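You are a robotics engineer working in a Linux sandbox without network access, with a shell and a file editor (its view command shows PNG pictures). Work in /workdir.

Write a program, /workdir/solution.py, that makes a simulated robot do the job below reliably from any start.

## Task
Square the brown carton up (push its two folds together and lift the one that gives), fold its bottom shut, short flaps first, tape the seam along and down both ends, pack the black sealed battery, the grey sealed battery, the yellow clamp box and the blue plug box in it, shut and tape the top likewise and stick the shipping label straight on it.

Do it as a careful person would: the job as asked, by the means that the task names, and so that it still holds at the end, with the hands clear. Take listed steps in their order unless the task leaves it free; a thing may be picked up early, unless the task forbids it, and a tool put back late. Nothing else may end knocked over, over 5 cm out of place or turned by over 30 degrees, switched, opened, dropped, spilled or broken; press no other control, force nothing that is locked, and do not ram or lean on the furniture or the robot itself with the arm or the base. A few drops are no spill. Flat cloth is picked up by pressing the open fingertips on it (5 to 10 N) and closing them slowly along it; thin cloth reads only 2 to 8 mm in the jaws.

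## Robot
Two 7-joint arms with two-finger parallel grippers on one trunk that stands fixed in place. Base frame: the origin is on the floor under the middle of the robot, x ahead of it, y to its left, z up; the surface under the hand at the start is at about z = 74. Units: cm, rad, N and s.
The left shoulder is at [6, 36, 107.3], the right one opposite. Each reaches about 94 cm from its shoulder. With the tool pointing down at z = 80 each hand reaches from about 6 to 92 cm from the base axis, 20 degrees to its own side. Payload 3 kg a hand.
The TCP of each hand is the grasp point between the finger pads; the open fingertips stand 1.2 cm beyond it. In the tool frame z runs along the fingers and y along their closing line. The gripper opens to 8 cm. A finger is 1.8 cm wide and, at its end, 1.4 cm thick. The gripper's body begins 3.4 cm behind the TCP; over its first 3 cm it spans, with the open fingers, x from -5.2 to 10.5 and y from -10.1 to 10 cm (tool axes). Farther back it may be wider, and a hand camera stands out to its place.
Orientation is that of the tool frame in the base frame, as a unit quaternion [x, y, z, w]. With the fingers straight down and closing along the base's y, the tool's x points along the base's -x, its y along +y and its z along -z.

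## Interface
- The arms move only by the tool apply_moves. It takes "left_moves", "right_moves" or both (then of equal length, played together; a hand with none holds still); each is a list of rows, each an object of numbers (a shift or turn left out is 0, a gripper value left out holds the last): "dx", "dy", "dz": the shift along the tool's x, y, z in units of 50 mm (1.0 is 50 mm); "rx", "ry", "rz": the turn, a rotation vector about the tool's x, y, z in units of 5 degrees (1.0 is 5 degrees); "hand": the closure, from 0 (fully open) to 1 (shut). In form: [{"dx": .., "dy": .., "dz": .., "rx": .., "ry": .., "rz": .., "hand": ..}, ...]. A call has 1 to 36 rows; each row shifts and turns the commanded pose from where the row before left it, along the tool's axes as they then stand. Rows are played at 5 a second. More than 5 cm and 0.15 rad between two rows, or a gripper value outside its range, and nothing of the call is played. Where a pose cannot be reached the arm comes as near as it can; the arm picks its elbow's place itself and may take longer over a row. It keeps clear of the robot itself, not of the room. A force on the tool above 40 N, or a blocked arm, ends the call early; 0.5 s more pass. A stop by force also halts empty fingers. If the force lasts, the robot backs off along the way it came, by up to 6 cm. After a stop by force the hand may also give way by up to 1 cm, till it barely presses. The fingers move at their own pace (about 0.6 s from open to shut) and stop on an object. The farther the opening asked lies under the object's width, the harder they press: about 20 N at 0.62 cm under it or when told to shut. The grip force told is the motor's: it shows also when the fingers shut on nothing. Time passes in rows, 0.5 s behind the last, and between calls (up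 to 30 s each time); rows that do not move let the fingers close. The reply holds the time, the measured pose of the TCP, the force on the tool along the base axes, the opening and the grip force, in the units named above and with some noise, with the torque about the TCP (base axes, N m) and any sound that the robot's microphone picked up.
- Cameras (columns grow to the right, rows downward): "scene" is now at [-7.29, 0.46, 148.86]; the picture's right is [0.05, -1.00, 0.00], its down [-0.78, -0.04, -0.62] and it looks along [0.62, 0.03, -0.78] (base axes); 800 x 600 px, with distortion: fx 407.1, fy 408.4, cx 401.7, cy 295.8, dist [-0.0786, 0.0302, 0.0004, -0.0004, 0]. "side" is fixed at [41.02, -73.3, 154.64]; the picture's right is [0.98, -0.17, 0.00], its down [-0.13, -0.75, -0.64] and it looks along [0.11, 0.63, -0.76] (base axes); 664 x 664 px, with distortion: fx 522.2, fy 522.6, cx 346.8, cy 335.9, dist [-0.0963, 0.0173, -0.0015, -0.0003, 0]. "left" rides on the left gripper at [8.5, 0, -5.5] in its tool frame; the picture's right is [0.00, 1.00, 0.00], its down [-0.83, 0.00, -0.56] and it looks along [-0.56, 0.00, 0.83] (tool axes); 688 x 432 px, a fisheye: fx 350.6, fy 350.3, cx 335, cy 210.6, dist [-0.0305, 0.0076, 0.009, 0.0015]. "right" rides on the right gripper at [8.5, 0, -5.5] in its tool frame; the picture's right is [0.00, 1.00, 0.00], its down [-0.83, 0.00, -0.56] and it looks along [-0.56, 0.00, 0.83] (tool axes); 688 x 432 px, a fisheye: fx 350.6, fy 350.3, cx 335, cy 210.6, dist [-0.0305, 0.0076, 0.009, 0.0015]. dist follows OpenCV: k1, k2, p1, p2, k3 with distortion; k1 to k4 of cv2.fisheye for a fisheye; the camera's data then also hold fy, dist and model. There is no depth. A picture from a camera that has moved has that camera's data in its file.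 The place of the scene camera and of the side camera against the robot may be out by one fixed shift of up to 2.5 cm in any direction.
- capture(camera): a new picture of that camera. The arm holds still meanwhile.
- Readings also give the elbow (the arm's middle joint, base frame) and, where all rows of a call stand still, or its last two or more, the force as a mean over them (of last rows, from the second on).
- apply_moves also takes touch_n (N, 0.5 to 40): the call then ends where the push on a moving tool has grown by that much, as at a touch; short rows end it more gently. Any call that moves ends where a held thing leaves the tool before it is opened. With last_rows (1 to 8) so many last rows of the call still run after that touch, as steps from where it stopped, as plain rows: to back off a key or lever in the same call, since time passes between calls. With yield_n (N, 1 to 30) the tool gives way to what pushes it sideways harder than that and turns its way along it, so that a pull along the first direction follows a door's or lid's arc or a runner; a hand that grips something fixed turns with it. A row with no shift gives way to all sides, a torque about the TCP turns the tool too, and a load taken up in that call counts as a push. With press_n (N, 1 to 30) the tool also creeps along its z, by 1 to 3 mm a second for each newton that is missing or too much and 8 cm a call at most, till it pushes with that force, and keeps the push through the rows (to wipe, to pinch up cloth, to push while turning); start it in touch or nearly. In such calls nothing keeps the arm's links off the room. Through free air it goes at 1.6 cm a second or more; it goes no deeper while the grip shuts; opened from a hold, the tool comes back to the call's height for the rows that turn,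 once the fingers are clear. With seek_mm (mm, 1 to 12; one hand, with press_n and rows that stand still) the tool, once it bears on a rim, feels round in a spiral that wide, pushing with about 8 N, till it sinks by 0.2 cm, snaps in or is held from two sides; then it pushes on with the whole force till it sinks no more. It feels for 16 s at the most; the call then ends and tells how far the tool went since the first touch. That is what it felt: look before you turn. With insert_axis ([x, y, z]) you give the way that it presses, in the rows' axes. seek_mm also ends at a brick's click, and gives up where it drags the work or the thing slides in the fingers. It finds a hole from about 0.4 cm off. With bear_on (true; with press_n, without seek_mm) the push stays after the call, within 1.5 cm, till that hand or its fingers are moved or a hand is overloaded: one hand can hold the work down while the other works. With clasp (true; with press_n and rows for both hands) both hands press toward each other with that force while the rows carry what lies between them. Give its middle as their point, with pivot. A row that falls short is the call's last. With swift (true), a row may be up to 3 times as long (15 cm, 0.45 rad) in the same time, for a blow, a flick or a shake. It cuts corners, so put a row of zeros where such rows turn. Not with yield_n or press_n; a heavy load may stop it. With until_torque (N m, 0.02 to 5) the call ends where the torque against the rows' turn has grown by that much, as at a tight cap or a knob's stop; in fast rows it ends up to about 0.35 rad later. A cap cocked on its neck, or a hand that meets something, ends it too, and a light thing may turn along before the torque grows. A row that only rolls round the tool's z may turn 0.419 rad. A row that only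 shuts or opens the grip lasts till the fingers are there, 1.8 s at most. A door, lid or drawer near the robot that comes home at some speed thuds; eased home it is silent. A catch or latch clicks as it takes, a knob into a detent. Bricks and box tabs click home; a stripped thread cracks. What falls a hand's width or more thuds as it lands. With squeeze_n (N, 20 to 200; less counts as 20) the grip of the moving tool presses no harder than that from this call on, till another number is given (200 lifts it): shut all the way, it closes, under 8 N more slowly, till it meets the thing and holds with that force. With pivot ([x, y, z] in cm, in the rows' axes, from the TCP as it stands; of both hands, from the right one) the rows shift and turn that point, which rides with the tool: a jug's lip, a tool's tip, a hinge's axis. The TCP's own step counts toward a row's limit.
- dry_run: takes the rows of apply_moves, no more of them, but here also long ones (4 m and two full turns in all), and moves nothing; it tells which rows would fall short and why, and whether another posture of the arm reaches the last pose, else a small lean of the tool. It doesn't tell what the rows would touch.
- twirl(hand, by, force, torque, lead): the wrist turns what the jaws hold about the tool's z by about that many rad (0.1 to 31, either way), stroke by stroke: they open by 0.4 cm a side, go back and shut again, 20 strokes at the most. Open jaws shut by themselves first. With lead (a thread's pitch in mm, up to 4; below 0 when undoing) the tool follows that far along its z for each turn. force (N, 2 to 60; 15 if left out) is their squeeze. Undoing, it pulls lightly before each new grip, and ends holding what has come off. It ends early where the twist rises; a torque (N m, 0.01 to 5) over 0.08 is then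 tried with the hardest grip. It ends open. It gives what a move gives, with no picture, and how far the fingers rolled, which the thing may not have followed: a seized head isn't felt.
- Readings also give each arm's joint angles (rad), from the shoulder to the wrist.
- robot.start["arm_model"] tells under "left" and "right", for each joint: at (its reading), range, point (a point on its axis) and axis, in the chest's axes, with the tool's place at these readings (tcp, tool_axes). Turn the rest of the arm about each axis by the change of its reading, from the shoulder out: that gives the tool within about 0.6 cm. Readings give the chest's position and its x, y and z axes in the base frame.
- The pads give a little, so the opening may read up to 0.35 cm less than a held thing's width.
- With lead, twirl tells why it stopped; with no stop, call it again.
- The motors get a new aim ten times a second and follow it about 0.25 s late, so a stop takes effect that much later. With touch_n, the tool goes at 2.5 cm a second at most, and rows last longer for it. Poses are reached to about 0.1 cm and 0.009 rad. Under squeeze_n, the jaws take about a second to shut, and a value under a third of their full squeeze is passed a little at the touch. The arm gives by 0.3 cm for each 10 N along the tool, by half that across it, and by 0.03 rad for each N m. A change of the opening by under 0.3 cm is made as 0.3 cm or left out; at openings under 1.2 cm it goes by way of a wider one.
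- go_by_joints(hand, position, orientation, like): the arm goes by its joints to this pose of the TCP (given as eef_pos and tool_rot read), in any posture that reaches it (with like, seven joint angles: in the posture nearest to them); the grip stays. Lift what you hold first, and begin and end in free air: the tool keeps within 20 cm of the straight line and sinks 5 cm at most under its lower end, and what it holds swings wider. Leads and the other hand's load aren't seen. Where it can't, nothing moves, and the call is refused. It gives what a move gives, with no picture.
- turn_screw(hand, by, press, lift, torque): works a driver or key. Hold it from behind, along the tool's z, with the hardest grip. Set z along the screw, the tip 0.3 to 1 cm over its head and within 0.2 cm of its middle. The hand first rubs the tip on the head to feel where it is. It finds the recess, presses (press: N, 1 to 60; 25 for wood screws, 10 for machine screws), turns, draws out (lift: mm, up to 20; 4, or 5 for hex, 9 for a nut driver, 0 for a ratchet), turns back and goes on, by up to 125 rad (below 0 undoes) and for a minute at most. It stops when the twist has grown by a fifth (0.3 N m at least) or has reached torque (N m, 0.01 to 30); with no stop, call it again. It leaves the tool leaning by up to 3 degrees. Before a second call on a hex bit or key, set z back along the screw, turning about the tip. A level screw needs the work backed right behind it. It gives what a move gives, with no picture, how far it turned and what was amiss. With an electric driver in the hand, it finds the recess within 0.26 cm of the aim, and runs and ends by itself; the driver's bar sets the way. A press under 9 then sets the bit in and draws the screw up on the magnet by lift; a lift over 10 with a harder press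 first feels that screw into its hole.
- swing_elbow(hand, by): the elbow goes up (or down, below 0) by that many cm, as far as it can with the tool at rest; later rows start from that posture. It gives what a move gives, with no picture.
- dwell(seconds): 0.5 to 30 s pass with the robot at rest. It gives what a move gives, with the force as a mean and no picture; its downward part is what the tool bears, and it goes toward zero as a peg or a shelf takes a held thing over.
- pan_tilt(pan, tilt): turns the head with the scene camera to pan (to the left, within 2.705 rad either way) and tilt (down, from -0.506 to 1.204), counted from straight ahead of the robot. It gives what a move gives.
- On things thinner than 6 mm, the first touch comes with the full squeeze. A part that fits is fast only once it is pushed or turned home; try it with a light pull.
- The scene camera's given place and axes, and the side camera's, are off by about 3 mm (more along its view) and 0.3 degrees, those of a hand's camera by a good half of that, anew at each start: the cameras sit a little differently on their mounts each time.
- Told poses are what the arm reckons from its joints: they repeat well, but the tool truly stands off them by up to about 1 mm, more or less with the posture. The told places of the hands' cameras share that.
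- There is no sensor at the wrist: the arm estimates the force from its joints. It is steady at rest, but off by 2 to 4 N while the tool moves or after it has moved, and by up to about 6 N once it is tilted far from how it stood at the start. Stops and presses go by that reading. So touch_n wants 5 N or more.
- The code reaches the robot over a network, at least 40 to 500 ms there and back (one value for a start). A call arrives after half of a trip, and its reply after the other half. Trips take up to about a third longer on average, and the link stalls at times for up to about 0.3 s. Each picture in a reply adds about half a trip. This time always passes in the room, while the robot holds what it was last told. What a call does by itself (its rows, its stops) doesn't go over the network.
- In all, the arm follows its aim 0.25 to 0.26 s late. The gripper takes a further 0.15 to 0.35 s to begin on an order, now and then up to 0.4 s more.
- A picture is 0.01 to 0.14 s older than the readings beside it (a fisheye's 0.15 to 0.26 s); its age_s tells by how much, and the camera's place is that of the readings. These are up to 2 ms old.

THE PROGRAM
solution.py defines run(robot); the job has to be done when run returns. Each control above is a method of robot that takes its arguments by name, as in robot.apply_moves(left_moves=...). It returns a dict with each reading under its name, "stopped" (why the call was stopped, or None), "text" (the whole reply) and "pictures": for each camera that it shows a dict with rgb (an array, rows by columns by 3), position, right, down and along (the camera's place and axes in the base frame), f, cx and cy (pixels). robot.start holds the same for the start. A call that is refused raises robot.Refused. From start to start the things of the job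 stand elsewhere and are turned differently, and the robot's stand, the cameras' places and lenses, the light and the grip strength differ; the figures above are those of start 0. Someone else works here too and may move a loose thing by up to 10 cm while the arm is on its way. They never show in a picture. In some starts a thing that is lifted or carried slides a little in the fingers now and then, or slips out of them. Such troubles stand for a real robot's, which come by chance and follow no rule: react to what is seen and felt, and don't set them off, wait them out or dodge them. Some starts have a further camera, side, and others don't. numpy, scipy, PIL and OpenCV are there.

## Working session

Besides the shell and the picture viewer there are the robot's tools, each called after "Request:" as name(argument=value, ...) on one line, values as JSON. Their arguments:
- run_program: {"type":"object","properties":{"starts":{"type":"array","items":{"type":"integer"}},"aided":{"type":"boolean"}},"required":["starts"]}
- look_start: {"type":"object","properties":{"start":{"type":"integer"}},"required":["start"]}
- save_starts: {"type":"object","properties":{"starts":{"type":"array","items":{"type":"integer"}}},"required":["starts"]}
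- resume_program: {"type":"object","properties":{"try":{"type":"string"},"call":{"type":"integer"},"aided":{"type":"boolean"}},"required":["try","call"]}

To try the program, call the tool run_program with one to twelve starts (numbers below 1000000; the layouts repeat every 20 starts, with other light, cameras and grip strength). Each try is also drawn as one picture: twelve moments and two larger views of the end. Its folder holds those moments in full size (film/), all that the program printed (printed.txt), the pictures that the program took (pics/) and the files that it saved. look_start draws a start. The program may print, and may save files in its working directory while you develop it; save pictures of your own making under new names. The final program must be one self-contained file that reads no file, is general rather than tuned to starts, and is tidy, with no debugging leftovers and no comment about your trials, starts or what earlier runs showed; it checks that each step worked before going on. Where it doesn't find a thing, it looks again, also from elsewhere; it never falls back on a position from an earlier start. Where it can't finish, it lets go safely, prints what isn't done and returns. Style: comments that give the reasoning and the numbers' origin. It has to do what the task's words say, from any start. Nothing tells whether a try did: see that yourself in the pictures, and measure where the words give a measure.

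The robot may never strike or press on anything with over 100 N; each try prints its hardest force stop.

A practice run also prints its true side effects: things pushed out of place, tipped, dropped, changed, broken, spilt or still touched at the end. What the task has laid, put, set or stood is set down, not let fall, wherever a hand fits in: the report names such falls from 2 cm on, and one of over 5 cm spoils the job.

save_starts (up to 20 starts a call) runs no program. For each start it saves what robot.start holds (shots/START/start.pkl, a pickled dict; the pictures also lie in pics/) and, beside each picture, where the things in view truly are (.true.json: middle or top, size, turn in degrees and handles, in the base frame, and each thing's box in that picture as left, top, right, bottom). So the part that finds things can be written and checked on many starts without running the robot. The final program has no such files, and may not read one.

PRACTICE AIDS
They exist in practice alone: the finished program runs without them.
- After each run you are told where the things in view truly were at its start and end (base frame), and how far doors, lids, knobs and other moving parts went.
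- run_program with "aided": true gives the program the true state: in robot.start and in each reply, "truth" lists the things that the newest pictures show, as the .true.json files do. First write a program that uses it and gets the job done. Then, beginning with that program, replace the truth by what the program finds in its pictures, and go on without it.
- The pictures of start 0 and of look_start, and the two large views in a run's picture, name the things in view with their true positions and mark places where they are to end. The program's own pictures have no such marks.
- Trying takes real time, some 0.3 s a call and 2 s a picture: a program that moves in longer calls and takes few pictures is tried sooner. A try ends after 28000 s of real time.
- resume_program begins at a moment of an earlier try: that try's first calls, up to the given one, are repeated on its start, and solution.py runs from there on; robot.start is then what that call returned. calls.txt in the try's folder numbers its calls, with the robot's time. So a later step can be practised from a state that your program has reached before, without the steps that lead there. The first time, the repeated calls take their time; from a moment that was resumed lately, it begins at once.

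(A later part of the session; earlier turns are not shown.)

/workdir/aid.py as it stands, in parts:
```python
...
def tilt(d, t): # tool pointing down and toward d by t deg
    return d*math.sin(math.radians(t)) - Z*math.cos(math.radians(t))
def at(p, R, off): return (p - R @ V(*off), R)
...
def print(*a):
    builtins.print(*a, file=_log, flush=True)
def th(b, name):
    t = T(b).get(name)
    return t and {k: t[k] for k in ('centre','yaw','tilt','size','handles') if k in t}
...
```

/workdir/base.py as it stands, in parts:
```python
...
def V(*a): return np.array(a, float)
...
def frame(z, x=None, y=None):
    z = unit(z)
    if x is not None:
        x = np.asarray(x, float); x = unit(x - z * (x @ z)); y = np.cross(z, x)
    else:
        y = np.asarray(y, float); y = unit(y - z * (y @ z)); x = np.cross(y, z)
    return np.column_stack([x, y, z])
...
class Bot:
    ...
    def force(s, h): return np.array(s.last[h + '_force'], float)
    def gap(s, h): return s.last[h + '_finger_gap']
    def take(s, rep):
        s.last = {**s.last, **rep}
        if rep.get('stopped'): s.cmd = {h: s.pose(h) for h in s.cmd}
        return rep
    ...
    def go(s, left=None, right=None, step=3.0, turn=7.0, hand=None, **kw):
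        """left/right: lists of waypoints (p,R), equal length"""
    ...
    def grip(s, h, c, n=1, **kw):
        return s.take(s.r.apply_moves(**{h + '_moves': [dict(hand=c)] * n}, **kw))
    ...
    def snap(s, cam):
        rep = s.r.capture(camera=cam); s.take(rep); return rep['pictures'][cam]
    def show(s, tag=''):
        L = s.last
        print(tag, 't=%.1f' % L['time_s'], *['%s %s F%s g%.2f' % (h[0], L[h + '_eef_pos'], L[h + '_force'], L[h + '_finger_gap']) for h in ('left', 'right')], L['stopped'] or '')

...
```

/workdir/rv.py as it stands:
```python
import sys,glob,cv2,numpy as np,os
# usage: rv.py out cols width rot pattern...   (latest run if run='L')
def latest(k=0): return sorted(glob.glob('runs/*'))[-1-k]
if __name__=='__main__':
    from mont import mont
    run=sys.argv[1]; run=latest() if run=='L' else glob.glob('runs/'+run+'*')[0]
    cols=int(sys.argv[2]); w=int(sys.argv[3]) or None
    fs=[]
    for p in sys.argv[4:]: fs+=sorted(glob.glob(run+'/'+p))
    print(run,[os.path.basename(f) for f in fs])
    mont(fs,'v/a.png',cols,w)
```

View /workdir/v/a.png

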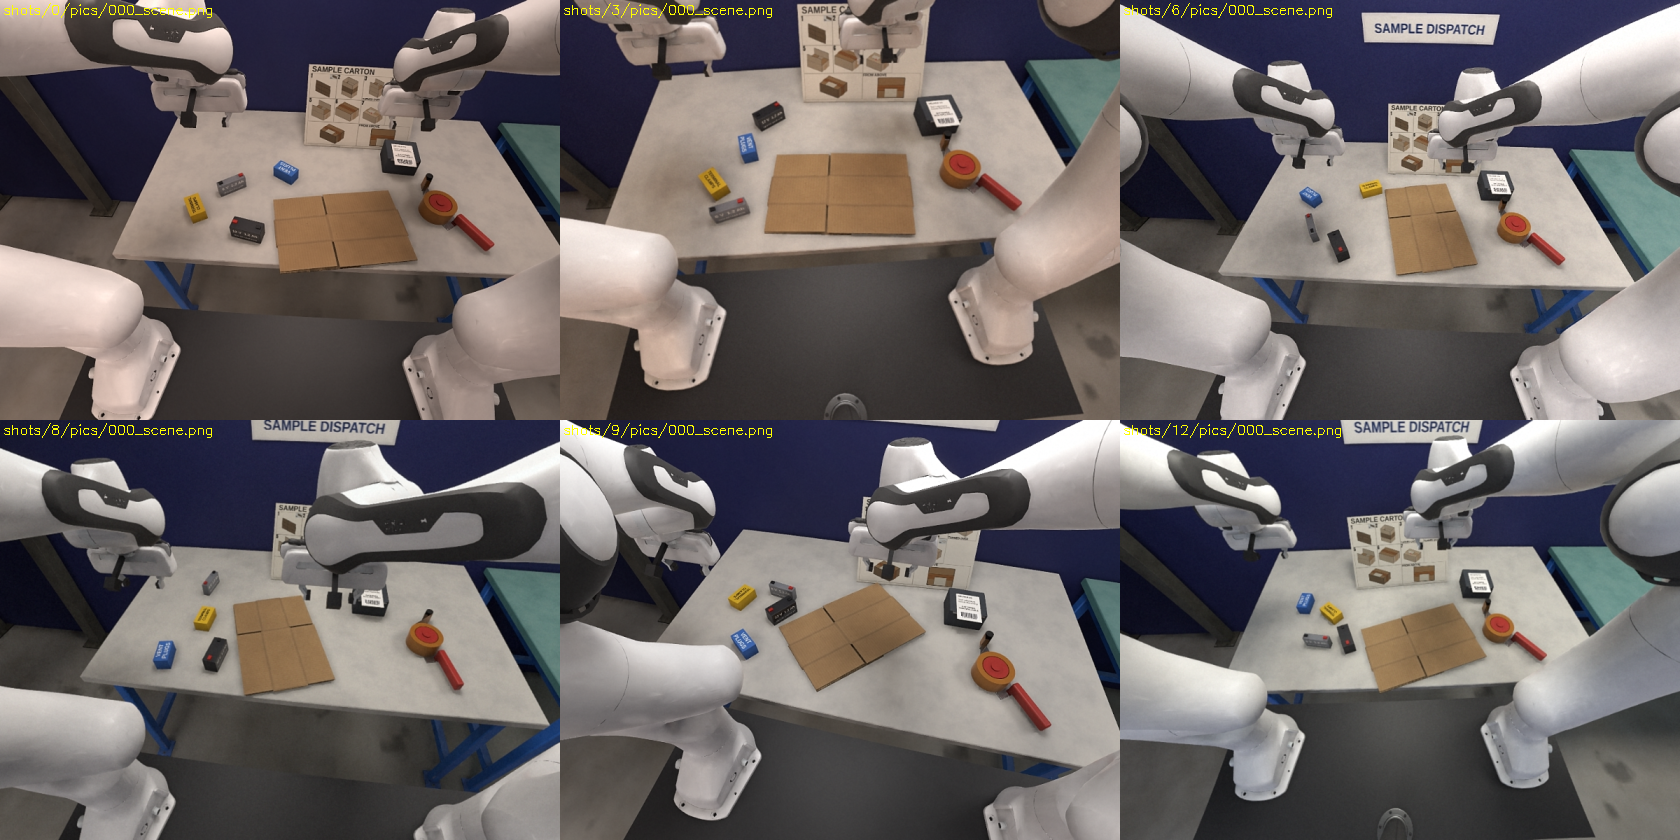

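```bash
cd /workdir; cat > e9.py <<'E'
def run(robot):
    b = Bot(robot); c=V(49.5,3.3,74); top=10.48; f=X; s=Y; edge=V(64.8,-25,81.5); t=27
    R=frame(tilt(f,t),x=s); up=f*math.cos(math.radians(t))+Z*math.sin(math.radians(t))
    def P(a,g,dz=.4,back=0):
        a=math.radians(a); return (edge+3.8*(1-math.cos(a))*f+3.8*math.sin(a)*Z+g/2*up+dz*R[:,2]-back*f,R)
    def log(tag,cam='right'):
        b.snap(cam); print(tag,th(b,'shipping label'),b.gap('right'),b.force('right'),b.last['stopped'] or '')
    b.go(left=(c+V(0,18,26),frame(-Z,x=Y)),right=[(P(0,4.2,back=3)[0]+8*Z,R)],step=4,turn=8,hand=1-4.2/8)
    b.go(right=[P(0,4.2,back=3),P(0,4.2,back=-.1)],step=1); log('in')
    b.go(right=[P(a,4.2,back=-.1) for a in (15,30)],step=.5); log(30)
    w=[(40,3.2),(50,2.2),(58,1.2),(63,.3),(63,0),(63,0)]
    rows=b.rows(b.cmd['right'],[P(*k) for k in w])
    for r,k in zip(rows,w): r['hand']=1-k[1]/8
    b.take(robot.apply_moves(right_moves=rows)); b.cmd['right']=P(63,0); b.grip('right',1,squeeze_n=40); log('shut')
    p=b.cmd['right'][0]
    b.go(right=[(p+d[0]*f+d[1]*Z,R) for d in ((1,2),(2,5),(2,9),(0,14))],step=1.2); log('up'); print(th(b,'label feeder'))
    def Q(x,h): return (c+V(x,-4.2,top+h),R)
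    b.go(right=Q(-1,13),step=3); log('over')
    for x,h in ((-1.5,9),(-2.5,6),(-3.5,3.3)):
        b.go(right=Q(x,h),step=1); log((x,h))
    RL=frame(tilt(-Y,30),x=Y)
    def L(x,h,y=-4.2): return at(c+V(x,y,top+h),RL,(.9,0,1.2))
    b.go(left=[L(4,8,4)],step=3,hand=1); log('left')
E
cat base.py camlib.py aid.py e9.py > solution.py
```

```text
(no output)
```

Request:
resume_program(try="045_start5", call=289, aided=true)

```text
start 5: the program ran to its end; ended at 641 s after 20 calls; force stops 0; side effects: pk label is still touched; picture: runs/048_start5/film.png
truly, at the start (base frame, cm): brown carton middle [49.0, 13.3, 74.2], turned -86.0 degrees; black sealed battery middle [53.5, 33.4, 76.9], turned 175.0 degrees; brown carton inside top [44.5, 13.0, 82.8], turned -86.0 degrees; grey sealed battery middle [73.4, 32.6, 76.9], turned -49.0 degrees; yellow clamp box middle [46.4, 51.3, 76.0], turned 40.0 degrees; blue plug box middle [70.5, 16.9, 76.2], turned -33.0 degrees; shipping label middle [70.5, -25.0, 81.5], turned -90.0 degrees; brown carton back top flap middle [59.5, -3.0, 75.2], turned to 0.0 degrees (shut 90.0, open 0.0); brown carton back wall middle [50.1, -3.6, 75.2], turned to 178.0 degrees (shut 90.0, open 0.0); brown carton front top flap middle [58.3, 13.9, 74.2], turned to 0.0 degrees (shut 90.0, open 0.0); brown carton left top flap middle [57.7, 17.4, 74.9], turned to 0.0 degrees (shut 90.0, open 0.0); brown carton back bottom flap middle [40.7, -4.2, 75.2], turned to 0.0 degrees (shut 90.0, open 0.0); brown carton left wall middle [48.8, 16.8, 74.9], turned to 2.0 degrees (shut 90.0, open 0.0); label feeder middle [73.1, -25.0, 77.7], turned -90.0 degrees; carton leaflet middle [92.9, 0.0, 87.3], turned -90.0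 degrees; brown carton front bottom flap middle [39.6, 12.7, 74.2], turned to 0.0 degrees (shut 90.0, open 0.0)
truly, at the end (base frame, cm): brown carton middle [49.0, 11.9, 79.2], turned 1.0 degrees; shipping label middle [50.4, -0.9, 86.3], turned -90.0 degrees; brown carton back top flap middle [49.8, -1.2, 84.3], turned to 90.1 degrees (shut 90.0, open 0.0); brown carton left top flap middle [41.6, 3.3, 83.9], turned to 90.0 degrees (shut 90.0, open 0.0); brown carton front top flap middle [49.1, 7.5, 84.3], turned to 90.2 degrees (shut 90.0, open 0.0); brown carton back wall middle [49.9, -5.5, 79.2], turned to 92.2 degrees (shut 90.0, open 0.0); brown carton right top flap middle [57.3, 3.1, 83.9], turned to 90.0 degrees (shut 90.0, open 0.0); brown carton left wall middle [37.3, 3.0, 79.2], turned to 87.8 degrees (shut 90.0, open 0.0); brown carton right wall middle [61.6, 3.3, 79.2], turned to 87.8 degrees (shut 90.0, open 0.0); red tape gun middle [49.2, -31.2, 76.9], turned 35.0 degrees; label feeder middle [73.1, -25.0, 77.7], turned -90.0 degrees; carton leaflet middle [92.9, 0.0, 87.3], turned -90.0 degrees
truly, parts that move: brown carton back top flap turns from 90 (shut) to 0 (open) degrees: 0 at the start, 0 to 90.3 on the way, 90.1 at the end; brown carton back wall turns from 90 (shut) to 0 (open) degrees: 178 at the start, 92.2 to 178 on the way, 92.2 at the end; brown carton front top flap turns from 90 (shut) to 0 (open) degrees: 0 at the start, 0 to 90.3 on the way, 90.2 at the end; brown carton left top flap turns from 90 (shut) to 0 (open) degrees: 0 at the start, 0 to 90 on the way, 90 at the end; brown carton back bottom flap turns from 90 (shut) to 0 (open) degrees: 0 at the start, 0 to 90 on the way, 90 at the end; brown carton left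 wall turns from 90 (shut) to 0 (open) degrees: 2 at the start, 2 to 87.8 on the way, 87.8 at the end; brown carton front bottom flap turns from 90 (shut) to 0 (open) degrees: 0 at the start, 0 to 0 on the way, 0 at the end; brown carton right top flap turns from 90 (shut) to 0 (open) degrees: 88.9 at the start, 88.9 to 90 on the way, 90 at the end
```

```bash
cd /workdir; ./lg 200 | sed "s/, 'size': [^]]*]//"; python3 rv.py L 3 400 'pics/*_right.png'
```

```text
in {'centre': [70.5, -25.0, 81.5], 'yaw': -90.0, 'tilt': 0} 4.23 [-5.3 -0.9 -0.2] 
30 {'centre': [70.8, -25.0, 82.6], 'yaw': -90.0, 'tilt': 0} 4.19 [-0.4 -0.2 -1.3] 
shut {'centre': [71.5, -25.0, 83.2], 'yaw': -90.0, 'tilt': 1} 0.03 [-0.4  0.8 -0.3] 
up {'centre': [69.0, -25.0, 93.6], 'yaw': -90.0, 'tilt': 69} 0.03 [-0.6 -0.3  0.3] 
{'centre': [73.1, -25.0, 77.7], 'yaw': -90.0, 'tilt': 0}
over {'centre': [50.6, -0.9, 92.6], 'yaw': -90.0, 'tilt': 67} 0.03 [-0.4 -0.3 -2.7] 
(-1.5, 9) {'centre': [50.6, -1.0, 89.2], 'yaw': -90.0, 'tilt': 35} 0.01 [-0.5 -0.5 -1.1] 
(-2.5, 6) {'centre': [51.1, -0.9, 87.7], 'yaw': -90.0, 'tilt': 35} 0.01 [-0.2 -0.3 -0.3] 
(-3.5, 3.3) {'centre': [50.5, -0.9, 86.3], 'yaw': -90.0, 'tilt': 5} 0.03 [-0.1 -0.3 -1.1] 
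left {'centre': [50.4, -0.9, 86.3], 'yaw': -90.0, 'tilt': 3} 0.03 [ 1.5 -0.4 -5.4] 
runs/048_start5 ['363_right.png', '365_right.png', '368_right.png', '370_right.png', '372_right.png', '374_right.png', '376_right.png', '378_right.png', '380_right.png']
```

View /workdir/v/a.png

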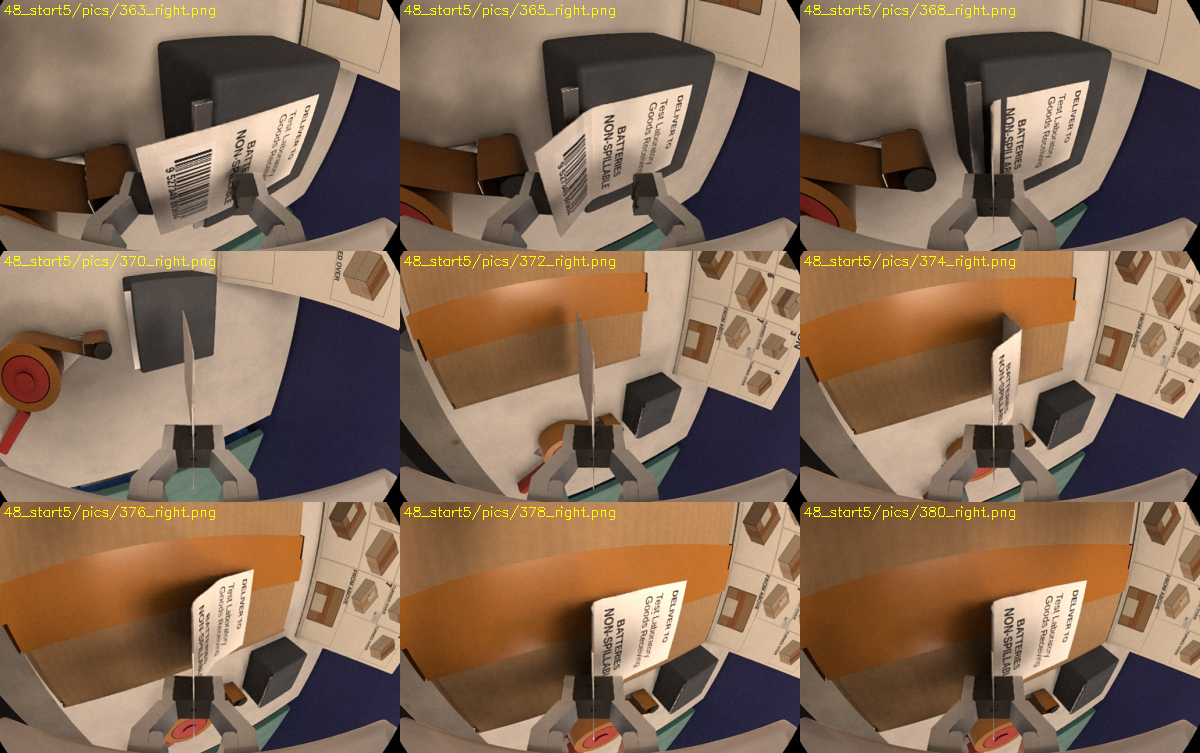

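```bash
cd /workdir; tail -21 runs/048_start5/calls.txt | head -12 | tr '\n' ';'; cp e9.py e12.py; cat > e9.py <<'E'
def run(robot):
    b = Bot(robot); c=V(49.5,3.3,74); top=10.48
    def log(tag,cam='right'):
        b.snap(cam); print(tag,th(b,'shipping label'),b.gap('right'),b.force('right'),b.last['stopped'] or '')
    def Rt(t): return frame(tilt(X,t),x=Y)
    def Q(x,h,t=27): return (c+V(x,-4.2,top+h),Rt(t))
    b.go(right=Q(1,13,40),step=3); log('over')
    b.go(right=[Q(0,8,40),Q(-2.5,5.5,35),Q(-3.5,3.3)],step=1); log('laid')
    def G(a,g,t,dz=0):
        a=math.radians(a); R=Rt(t); up=X*math.cos(math.radians(t))+Z*math.sin(math.radians(t))
        return (c+V(-1.9-3.8*math.cos(a),-4.2,top+3.8*math.sin(a)+dz)+g/2*up+.4*R[:,2],R)
    w=[(63,1.5,24),(63,3,19),(60,4.5,14),(56,6,9),(52,7.5,4),(48,7.5,0),(42,7.5,-4)]
    rows=b.rows(b.cmd['right'],[G(*k) for k in w])
    for r,k in zip(rows,w): r['hand']=1-k[1]/8
    b.take(robot.apply_moves(right_moves=rows)); b.cmd['right']=G(*w[-1]); log('open')
    b.go(right=G(33,7.5,-4),step=.2); log('low')
    b.go(right=G(33,7.5,-4,-1),step=.15,touch_n=10); b.show(); log('press')
    p,R=b.cmd['right']
    b.go(right=[(p+.6*Z,R),(p+.6*Z-3.8*X,R)],step=.5); log('back')
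    b.go(right=(p-.8*Z-3.8*X,R),step=.15,touch_n=10); log('press2')
    b.go(right=[(p+.6*Z-3.8*X,R),(p+.6*Z-7.5*X,R)],step=.5); log('back')
    b.go(right=(p-.8*Z-7.5*X,R),step=.15,touch_n=10); log('press3')
    b.go(right=Q(0,14,0),step=3); log('done'); b.snap('scene')
E
cat base.py camlib.py aid.py e9.py > solution.py
```

```text
289 615.6 s capture;290 619.6 s apply_moves;291 622.6 s apply_moves;292 622.7 s capture;293 624.2 s apply_moves;294 624.3 s capture;295 626.6 s apply_moves;296 627.4 s apply_moves;297 627.5 s capture;298 631.0 s apply_moves;299 631.2 s capture;300 634.1 s apply_moves;
```

Request:
resume_program(try="048_start5", call=299, aided=true)

```text
start 5: the program ran to its end; ended at 656 s after 21 calls; force stops 0; side effects: none; picture: runs/049_start5/film.png
truly, at the start (base frame, cm): brown carton middle [49.0, 13.3, 74.2], turned -86.0 degrees; black sealed battery middle [53.5, 33.4, 76.9], turned 175.0 degrees; brown carton inside top [44.5, 13.0, 82.8], turned -86.0 degrees; grey sealed battery middle [73.4, 32.6, 76.9], turned -49.0 degrees; yellow clamp box middle [46.4, 51.3, 76.0], turned 40.0 degrees; blue plug box middle [70.5, 16.9, 76.2], turned -33.0 degrees; shipping label middle [70.5, -25.0, 81.5], turned -90.0 degrees; brown carton back top flap middle [59.5, -3.0, 75.2], turned to 0.0 degrees (shut 90.0, open 0.0); brown carton back wall middle [50.1, -3.6, 75.2], turned to 178.0 degrees (shut 90.0, open 0.0); brown carton front top flap middle [58.3, 13.9, 74.2], turned to 0.0 degrees (shut 90.0, open 0.0); brown carton left top flap middle [57.7, 17.4, 74.9], turned to 0.0 degrees (shut 90.0, open 0.0); brown carton back bottom flap middle [40.7, -4.2, 75.2], turned to 0.0 degrees (shut 90.0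, open 0.0); brown carton left wall middle [48.8, 16.8, 74.9], turned to 2.0 degrees (shut 90.0, open 0.0); label feeder middle [73.1, -25.0, 77.7], turned -90.0 degrees; carton leaflet middle [92.9, 0.0, 87.3], turned -90.0 degrees; brown carton front bottom flap middle [39.6, 12.7, 74.2], turned to 0.0 degrees (shut 90.0, open 0.0)
truly, at the end (base frame, cm): brown carton middle [49.1, 11.9, 79.2], turned 1.0 degrees; shipping label middle [49.4, -0.9, 84.5], turned -90.0 degrees; brown carton back top flap middle [49.9, -1.1, 84.3], turned to 90.1 degrees (shut 90.0, open 0.0); brown carton front top flap middle [49.2, 7.6, 84.3], turned to 90.2 degrees (shut 90.0, open 0.0); brown carton right top flap middle [57.4, 3.2, 83.9], turned to 89.9 degrees (shut 90.0, open 0.0); brown carton left top flap middle [41.7, 3.3, 83.9], turned to 89.9 degrees (shut 90.0, open 0.0); brown carton back wall middle [49.9, -5.4, 79.2], turned to 92.2 degrees (shut 90.0, open 0.0); brown carton right wall middle [61.7, 3.3, 79.2], turned to 87.8 degrees (shut 90.0, open 0.0); brown carton left wall middle [37.3, 3.1, 79.2], turned to 87.8 degrees (shut 90.0, open 0.0); red tape gun middle [49.2, -31.2, 76.9], turned 35.0 degrees; label feeder middle [73.1, -25.0, 77.7], turned -90.0 degrees
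truly, parts that move: brown carton back top flap turns from 90 (shut) to 0 (open) degrees: 0 at the start, 0 to 90.2 on the way, 90.1 at the end; brown carton back wall turns from 90 (shut) to 0 (open) degrees: 178 at the start, 92.2 to 178 on the way, 92.2 at the end; brown carton front top flap turns from 90 (shut) to 0 (open) degrees: 0 at the start, 0 to 90.3 on the way, 90.2 at the end; brown carton left top flap turns from 90 (shut) to 0 (open) degrees: 0 at the start, 0 to 90 on the way, 89.9 at the end; brown carton back bottom flap turns from 90 (shut) to 0 (open) degrees: 0 at the start, 0 to 90 on the way, 90 at the end; brown carton left wall turns from 90 (shut) to 0 (open) degrees: 2 at the start, 2 to 87.8 on the way, 87.8 at the end; brown carton front bottom flap turns from 90 (shut) to 0 (open) degrees: 0 at the start, 0 to 0 on the way, 0 at the end; brown carton right top flap turns from 90 (shut) to 0 (open) degrees: 90 at the start, 89.9 to 90 on the way, 89.9 at the end
```

```bash
cd /workdir; ./lg 200 | sed "s/, 'size': [^]]*]//"; python3 rv.py L 4 400 'pics/*_right.png'
```

```text
over {'centre': [53.3, -0.9, 93.1], 'yaw': -90.0, 'tilt': 58} 0.03 [-0.4 -0.8 -1.1] 
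laid {'centre': [50.5, -0.9, 86.3], 'yaw': -90.0, 'tilt': 5} 0.03 [ 1.1  1.4 -0.6] 
open {'centre': [49.7, -0.9, 85.9], 'yaw': -90.0, 'tilt': 16} 7.53 [-1.4  0.1 -1. ] 
low {'centre': [49.6, -0.9, 85.7], 'yaw': -90.0, 'tilt': 14} 7.55 [1.6 0.7 2.1] 
 t=642.7 l [49.53, 21.4, 100.03] F[0.0, 0.3, 0.8] g4.20 r [48.25, -0.9, 86.0] F[-1.8, 0.5, 2.4] g7.52 stopped in row 4 (right hand): the force on the tool changed by as much as was asked; the commande
press {'centre': [49.6, -0.9, 85.7], 'yaw': -90.0, 'tilt': 14} 7.52 [-1.8  0.5  2.4] 
back {'centre': [49.4, -0.9, 84.5], 'yaw': -90.0, 'tilt': 0} 7.53 [-0.3 -0.7 -2. ] 
press2 {'centre': [49.4, -0.9, 84.5], 'yaw': -90.0, 'tilt': 0} 7.5 [-2.3 -1.   0.1] 
back {'centre': [49.4, -0.9, 84.5], 'yaw': -90.0, 'tilt': 0} 7.53 [-0.4  0.6 -0.4] 
press3 {'centre': [49.4, -0.9, 84.5], 'yaw': -90.0, 'tilt': 0} 7.52 [-2.3  0.2  1.3] 
done {'centre': [49.4, -0.9, 84.5], 'yaw': -90.0, 'tilt': 0} 7.53 [-2.5 -1.1 -2.3] 
runs/049_start5 ['372_right.png', '374_right.png', '376_right.png', '378_right.png', '380_right.png', '382_right.png', '384_right.png', '387_right.png', '389_right.png', '391_right.png', '393_right.png']
```

View /workdir/v/a.png

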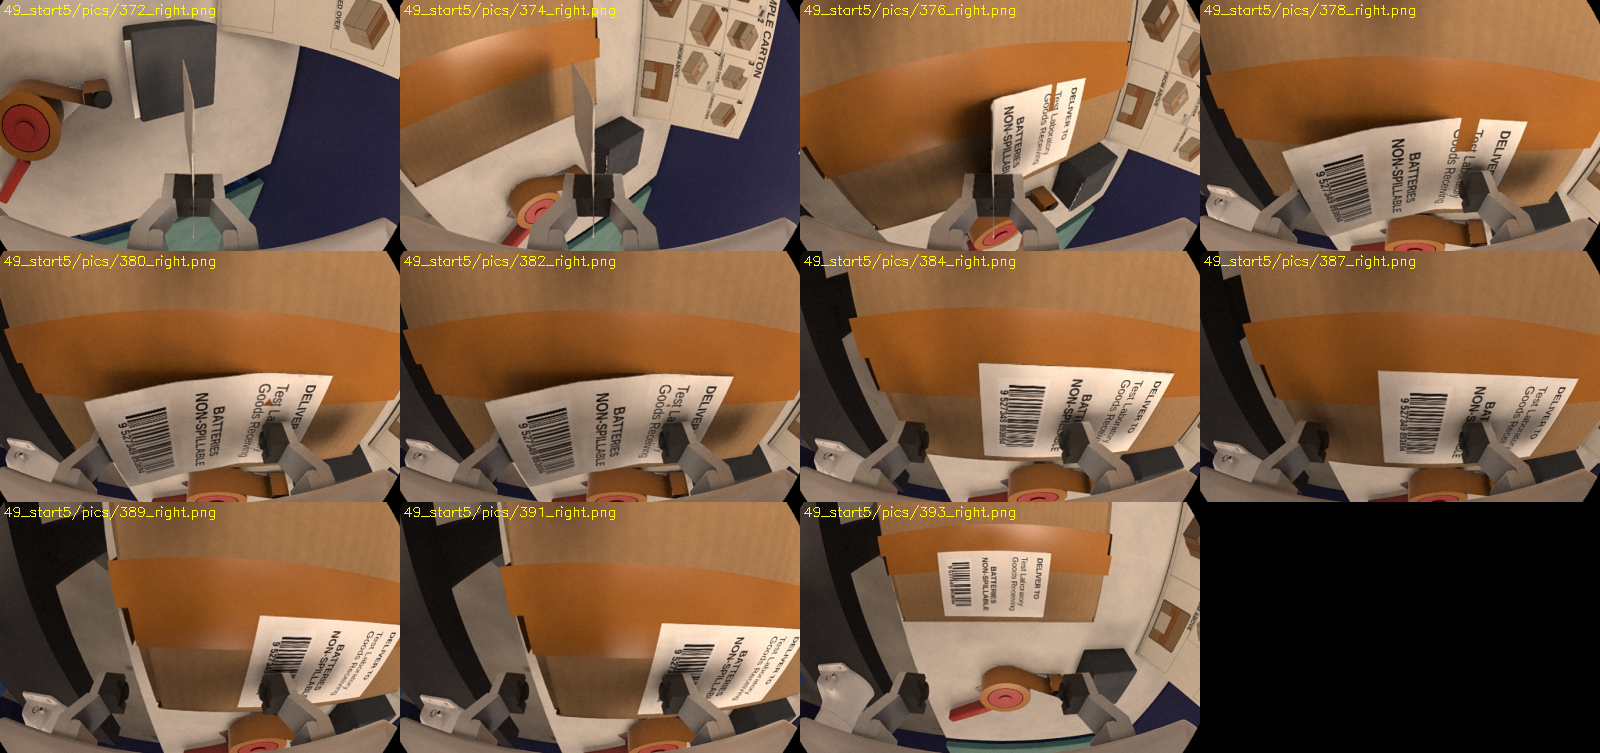

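```bash
cd /workdir; ls; cat base.py camlib.py aid.py
```

```text
aid.py
base.py
cam.py
camlib.py
col.py
cv.py
e1.py
e10.py
e11.py
e12.py
e2.py
e3.py
e4.py
e5.py
e6.py
e7.py
e8.py
e9.py
k1.py
k2.py
k3.py
kin.py
ld.py
lg
mont.py
pics
runs
rv.py
shots
solution.py
start0
t1.py
t2.py
t3.py
t4.py
v
import math, json, pickle
import numpy as np
import cv2
from scipy.spatial.transform import Rotation as Rot, Slerp

def unit(v):
    v = np.asarray(v, float); return v / np.linalg.norm(v)
def V(*a): return np.array(a, float)
def rot(axis, deg): return Rot.from_rotvec(unit(axis) * math.radians(deg)).as_matrix()
def frame(z, x=None, y=None):
    z = unit(z)
    if x is not None:
        x = np.asarray(x, float); x = unit(x - z * (x @ z)); y = np.cross(z, x)
    else:
        y = np.asarray(y, float); y = unit(y - z * (y @ z)); x = np.cross(y, z)
    return np.column_stack([x, y, z])
X, Y, Z = np.eye(3)
DOWN = frame(-Z, x=-X)

class Bot:
    def __init__(s, robot):
        s.r = robot; s.last = robot.start; s.cmd = {h: s.pose(h) for h in ('left', 'right')}
    def pose(s, h):
        return np.array(s.last[h + '_eef_pos'], float), Rot.from_quat(s.last[h + '_tool_rot']).as_matrix()
    def force(s, h): return np.array(s.last[h + '_force'], float)
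    def gap(s, h): return s.last[h + '_finger_gap']
    def take(s, rep):
        s.last = {**s.last, **rep}
        if rep.get('stopped'): s.cmd = {h: s.pose(h) for h in s.cmd}
        return rep
    def rows(s, start, poses, hand=None):
        p, R = start; out = []
        for q, Q in poses:
            d = R.T @ (q - p) / 5; w = Rot.from_matrix(R.T @ Q).as_rotvec() / math.radians(5)
            row = dict(dx=d[0], dy=d[1], dz=d[2], rx=w[0], ry=w[1], rz=w[2])
            row = {k: float(v) for k, v in row.items()}
            if hand is not None: row['hand'] = hand
            out.append(row); p, R = q, Q
        return out
    def go(s, left=None, right=None, step=3.0, turn=7.0, hand=None, **kw):
        """left/right: lists of waypoints (p,R), equal length"""
        tg = {h: (w if isinstance(w, list) else [w]) for h, w in (('left', left), ('right', right)) if w is not None}
        cur = {h: s.cmd[h] for h in tg}; path = {h: [] for h in tg}
        for i in range(len(next(iter(tg.values())))):
            n = 1
            for h in tg:
                q, Q = tg[h][i]; p, R = cur[h]
                if Q is None: Q = R
                tg[h][i] = (np.array(q, float), Q)
                n = max(n, math.ceil(np.linalg.norm(q - p) / step), math.ceil(math.degrees(Rot.from_matrix(R.T @ Q).magnitude()) / turn))
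            for h in tg:
                q, Q = tg[h][i]; p, R = cur[h]; w = Rot.from_matrix(R.T @ Q).as_rotvec()
                path[h] += [(p + (q - p) * k / n, R @ Rot.from_rotvec(w * k / n).as_matrix()) for k in range(1, n + 1)]
                cur[h] = (q, Q)
        n = len(next(iter(path.values())))
        for a in range(0, n, 36):
            rep = s.take(s.r.apply_moves(**{h + '_moves': s.rows(s.cmd[h], path[h][a:a + 36], hand) for h in tg}, **kw))
            short = [k + ': ' + str(rep[k]) for k in rep if 'out of reach' in k or 'short' in k]
            if short: print('SHORT', short); rep['stopped'] = s.last['stopped'] = rep['stopped'] or 'short'
            for h in tg: s.cmd[h] = s.pose(h) if rep['stopped'] or 'press_n' in kw or 'yield_n' in kw else path[h][a:a + 36][-1]
            if rep['stopped']: break
        return rep
    def grip(s, h, c, n=1, **kw):
        return s.take(s.r.apply_moves(**{h + '_moves': [dict(hand=c)] * n}, **kw))
    def still(s, h='right', n=2):
        return s.take(s.r.apply_moves(**{h + '_moves': [dict(dx=0.0)] * n}))
    def snap(s, cam):
        rep = s.r.capture(camera=cam); s.take(rep); return rep['pictures'][cam]
    def show(s, tag=''):
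        L = s.last
        print(tag, 't=%.1f' % L['time_s'], *['%s %s F%s g%.2f' % (h[0], L[h + '_eef_pos'], L[h + '_force'], L[h + '_finger_gap']) for h in ('left', 'right')], L['stopped'] or '')

def look_pose(cam_at, target, up_x):
    """tool pose that puts the hand camera at cam_at looking at target; tool x roughly along up_x"""
    a = unit(np.asarray(target, float) - cam_at)
    C = frame(a, x=up_x)
    Ct = frame(V(-0.5625, 0, 0.8268), y=Y)
    R = C @ Ct.T
    return np.asarray(cam_at) - R @ V(8.5, 0, -5.5), R
import json, cv2, numpy as np
class Cam:
    def __init__(s, d):
        s.p = np.array(d['position'], float)
        s.R = np.array([d['right'], d['down'], d['along']], float)
        s.K = np.array([[d['f'], 0, d['cx']], [0, d.get('fy', d['f']), d['cy']], [0, 0, 1.0]])
        s.fish = d.get('model') == 'fisheye'
        s.D = np.array(d.get('dist', [0] * 5), float)
        s.rgb = d.get('rgb')
    def project(s, P):
        P = np.asarray(P, float); c = (P.reshape(-1, 3) - s.p) @ s.R.T
        if s.fish:
            r = np.hypot(c[:, 0], c[:, 1]) + 1e-9; t = np.arctan2(r, c[:, 2]); k = s.D
            td = t * (1 + k[0] * t**2 + k[1] * t**4 + k[2] * t**6 + k[3] * t**8)
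            x, y = c[:, 0] * td / r, c[:, 1] * td / r
        else:
            z = np.maximum(c[:, 2], 1e-3); a, b = c[:, 0] / z, c[:, 1] / z; r2 = a * a + b * b; k1, k2, p1, p2, k3 = s.D
            g = 1 + k1 * r2 + k2 * r2**2 + k3 * r2**3
            x = a * g + 2 * p1 * a * b + p2 * (r2 + 2 * a * a); y = b * g + p1 * (r2 + 2 * b * b) + 2 * p2 * a * b
        return np.stack([s.K[0, 0] * x + s.K[0, 2], s.K[1, 1] * y + s.K[1, 2]], -1).reshape(P.shape[:-1] + (2,))
    def rays(s, uv):
        uv = np.asarray(uv, float).reshape(-1, 1, 2)
        n = (cv2.fisheye.undistortPoints(uv, s.K, s.D) if s.fish else cv2.undistortPoints(uv, s.K, s.D)).reshape(-1, 2)
        d = np.c_[n, np.ones(len(n))] @ s.R
        return d / np.linalg.norm(d, axis=1, keepdims=True)
    def on_plane(s, uv, p0, n=(0, 0, 1)):
        if np.isscalar(p0): p0 = np.array([0, 0, p0])
        d = s.rays(uv); n = np.asarray(n, float)
        return s.p + d * (((p0 - s.p) @ n) / (d @ n))[:, None]
    def ortho(s, o, ex, ey, w, h, res=0.1):
        """picture of the plane through o; columns along ex, rows along ey, centred"""
        a, b = np.meshgrid((np.arange(int(w / res)) + .5) * res - w / 2, (np.arange(int(h / res)) + .5) * res - h / 2)
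        uv = s.project(np.asarray(o, float) + a[..., None] * np.asarray(ex, float) + b[..., None] * np.asarray(ey, float)).astype(np.float32)
        return cv2.remap(s.rgb, uv[..., 0], uv[..., 1], cv2.INTER_CUBIC)
def T(b):
    return {t['name']: t for t in b.last.get('truth', [])}
def st(b, tag='', cam=None):
    if cam:
        for c in cam.split(): b.snap(c)
    t = T(b); o = []
    for n, v in t.items():
        if n == 'brown carton': o.append('C%s y%d t%s' % (v['centre'], v['yaw'], v['tilt']))
        elif n.startswith('brown') and 'now' in v and (abs(v['now']) >= 1) and n != 'brown carton back wall': o.append('%s=%d' % (''.join(w[:1] for k, w in enumerate(n.split()[2:])), v['now']))
    L = b.last
    print(tag, ' '.join(sorted(o)), '|', L['left_force'], L['right_force'], (L['stopped'] or '')[:110].replace('stopped in ','').replace('the force on the tool','F'))
def tilt(d, t): # tool pointing down and toward d by t deg
    return d*math.sin(math.radians(t)) - Z*math.cos(math.radians(t))
def at(p, R, off): return (p - R @ V(*off), R)
import builtins
_log = open('log.txt', 'w')
def print(*a):
    builtins.print(*a, file=_log, flush=True)
def th(b, name):
    t = T(b).get(name)
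    return t and {k: t[k] for k in ('centre','yaw','tilt','size','handles') if k in t}
def variant(b): return {429.5:0,390.1:1,421.9:2,435.5:3,412.4:4,334.2:5}[b.r.start['pictures']['scene']['f']]
def yawv(d): return V(math.cos(math.radians(d)), math.sin(math.radians(d)), 0)
def move_item(b, name, to, yaw2):
    t = T(b)[name]; c = V(*t['centre']); z = 74 + t['size'][2] - 1.8
    def R(yaw):
        a = yawv(yaw); return frame(-Z, x=a if a[0] < 0 else -a)
    b.go(left=[(V(c[0],c[1],90),R(t['yaw'])),(V(c[0],c[1],z),R(t['yaw']))], hand=0, step=4.5, turn=8)
    b.grip('left',1,n=2)
    b.go(left=[(V(c[0],c[1],z+8),None),(V(*to,z+8),R(yaw2)),(V(*to,z+.1),R(yaw2))], step=4.5, turn=8)
    b.grip('left',0); b.go(left=(V(*to,92),None), step=4.5)
def wall(b):
    t=T(b); return t.get('brown carton left wall',t.get('brown carton right wall',{})).get('now')
def cframe(b):
    c = T(b)['brown carton']; u = yawv(c['yaw']); return V(c['centre'][0], c['centre'][1], 74), u, np.cross(Z, u)
def box(b):
    t=T(b)['brown carton inside']; return V(t['top'][0],t['top'][1],74), t['yaw']
def sb(b,tag='',cam=None):
    if cam:
        for c in cam.split(): b.snap(c)
    t=T(b); o=[]
    for n,v in t.items():
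        if n=='brown carton inside': o.append('B%s y%d'%(v['top'],v['yaw']))
        elif n=='brown carton' and abs(v['tilt']-90)>1: o.append('TILT%d'%v['tilt'])
        elif n.endswith('flap') and abs(v['now'])>=1: o.append('%s=%d'%(''.join(w[:1] if w!='back' else 'k' for w in n.split()[2:4]),round(v['now'])))
        elif n.endswith('left wall') and abs(v['now']-90)>1: o.append('w=%d'%v['now'])
    L=b.last
    print(tag,' '.join(sorted(o)),'|',L['left_force'],L['right_force'],(L['stopped'] or '')[:90].replace('stopped in ','').replace('the force on the tool','F'))
def box(b):
    for k in range(5):
        t=T(b)
        if 'brown carton inside' in t: t=t['brown carton inside']; return V(t['top'][0],t['top'][1],74), t['yaw']
        g=lambda n:V(*t['brown carton'+n]['centre'])
        for a,c in ((' left wall',' right wall'),('',' back wall')):
            if 'brown carton'+a in t and 'brown carton'+c in t and 'brown carton' in t:
                m=(g(a)+g(c))/2; return V(m[0],m[1],74), t['brown carton']['yaw']
        b.snap(['side','right','left','scene','scene'][k])
def gunpose(p,T=-X,n=-38,grip=(-5.5,-1.83)):
    a=math.radians(-n); gx=-Z*math.cos(a)-T*math.sin(a); gz=np.cross(Z,T); G=frame(gz,x=gx)
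    o=p-G@V(14.2,-4.98,0); return (o+G@V(*grip,0),frame(-gz,x=-gx))
def roller(b):
    p,R=b.pose('right'); return p+R@V(-19.7,-3.15,0)
def gtrue(b,c):
    g=T(b).get('red tape gun')
    if not g: return None
    m=V(*g['centre']); h=V(*g['handles'][0]); d=h-m; l=math.degrees(math.atan2(-d[0],d[2]))-11.0; a=math.radians(l)
    return 'lean %.0f'%l, np.round(m+V(14.2*math.sin(a)-4.98*math.cos(a),0,-14.2*math.cos(a)-4.98*math.sin(a))-c,1)
```

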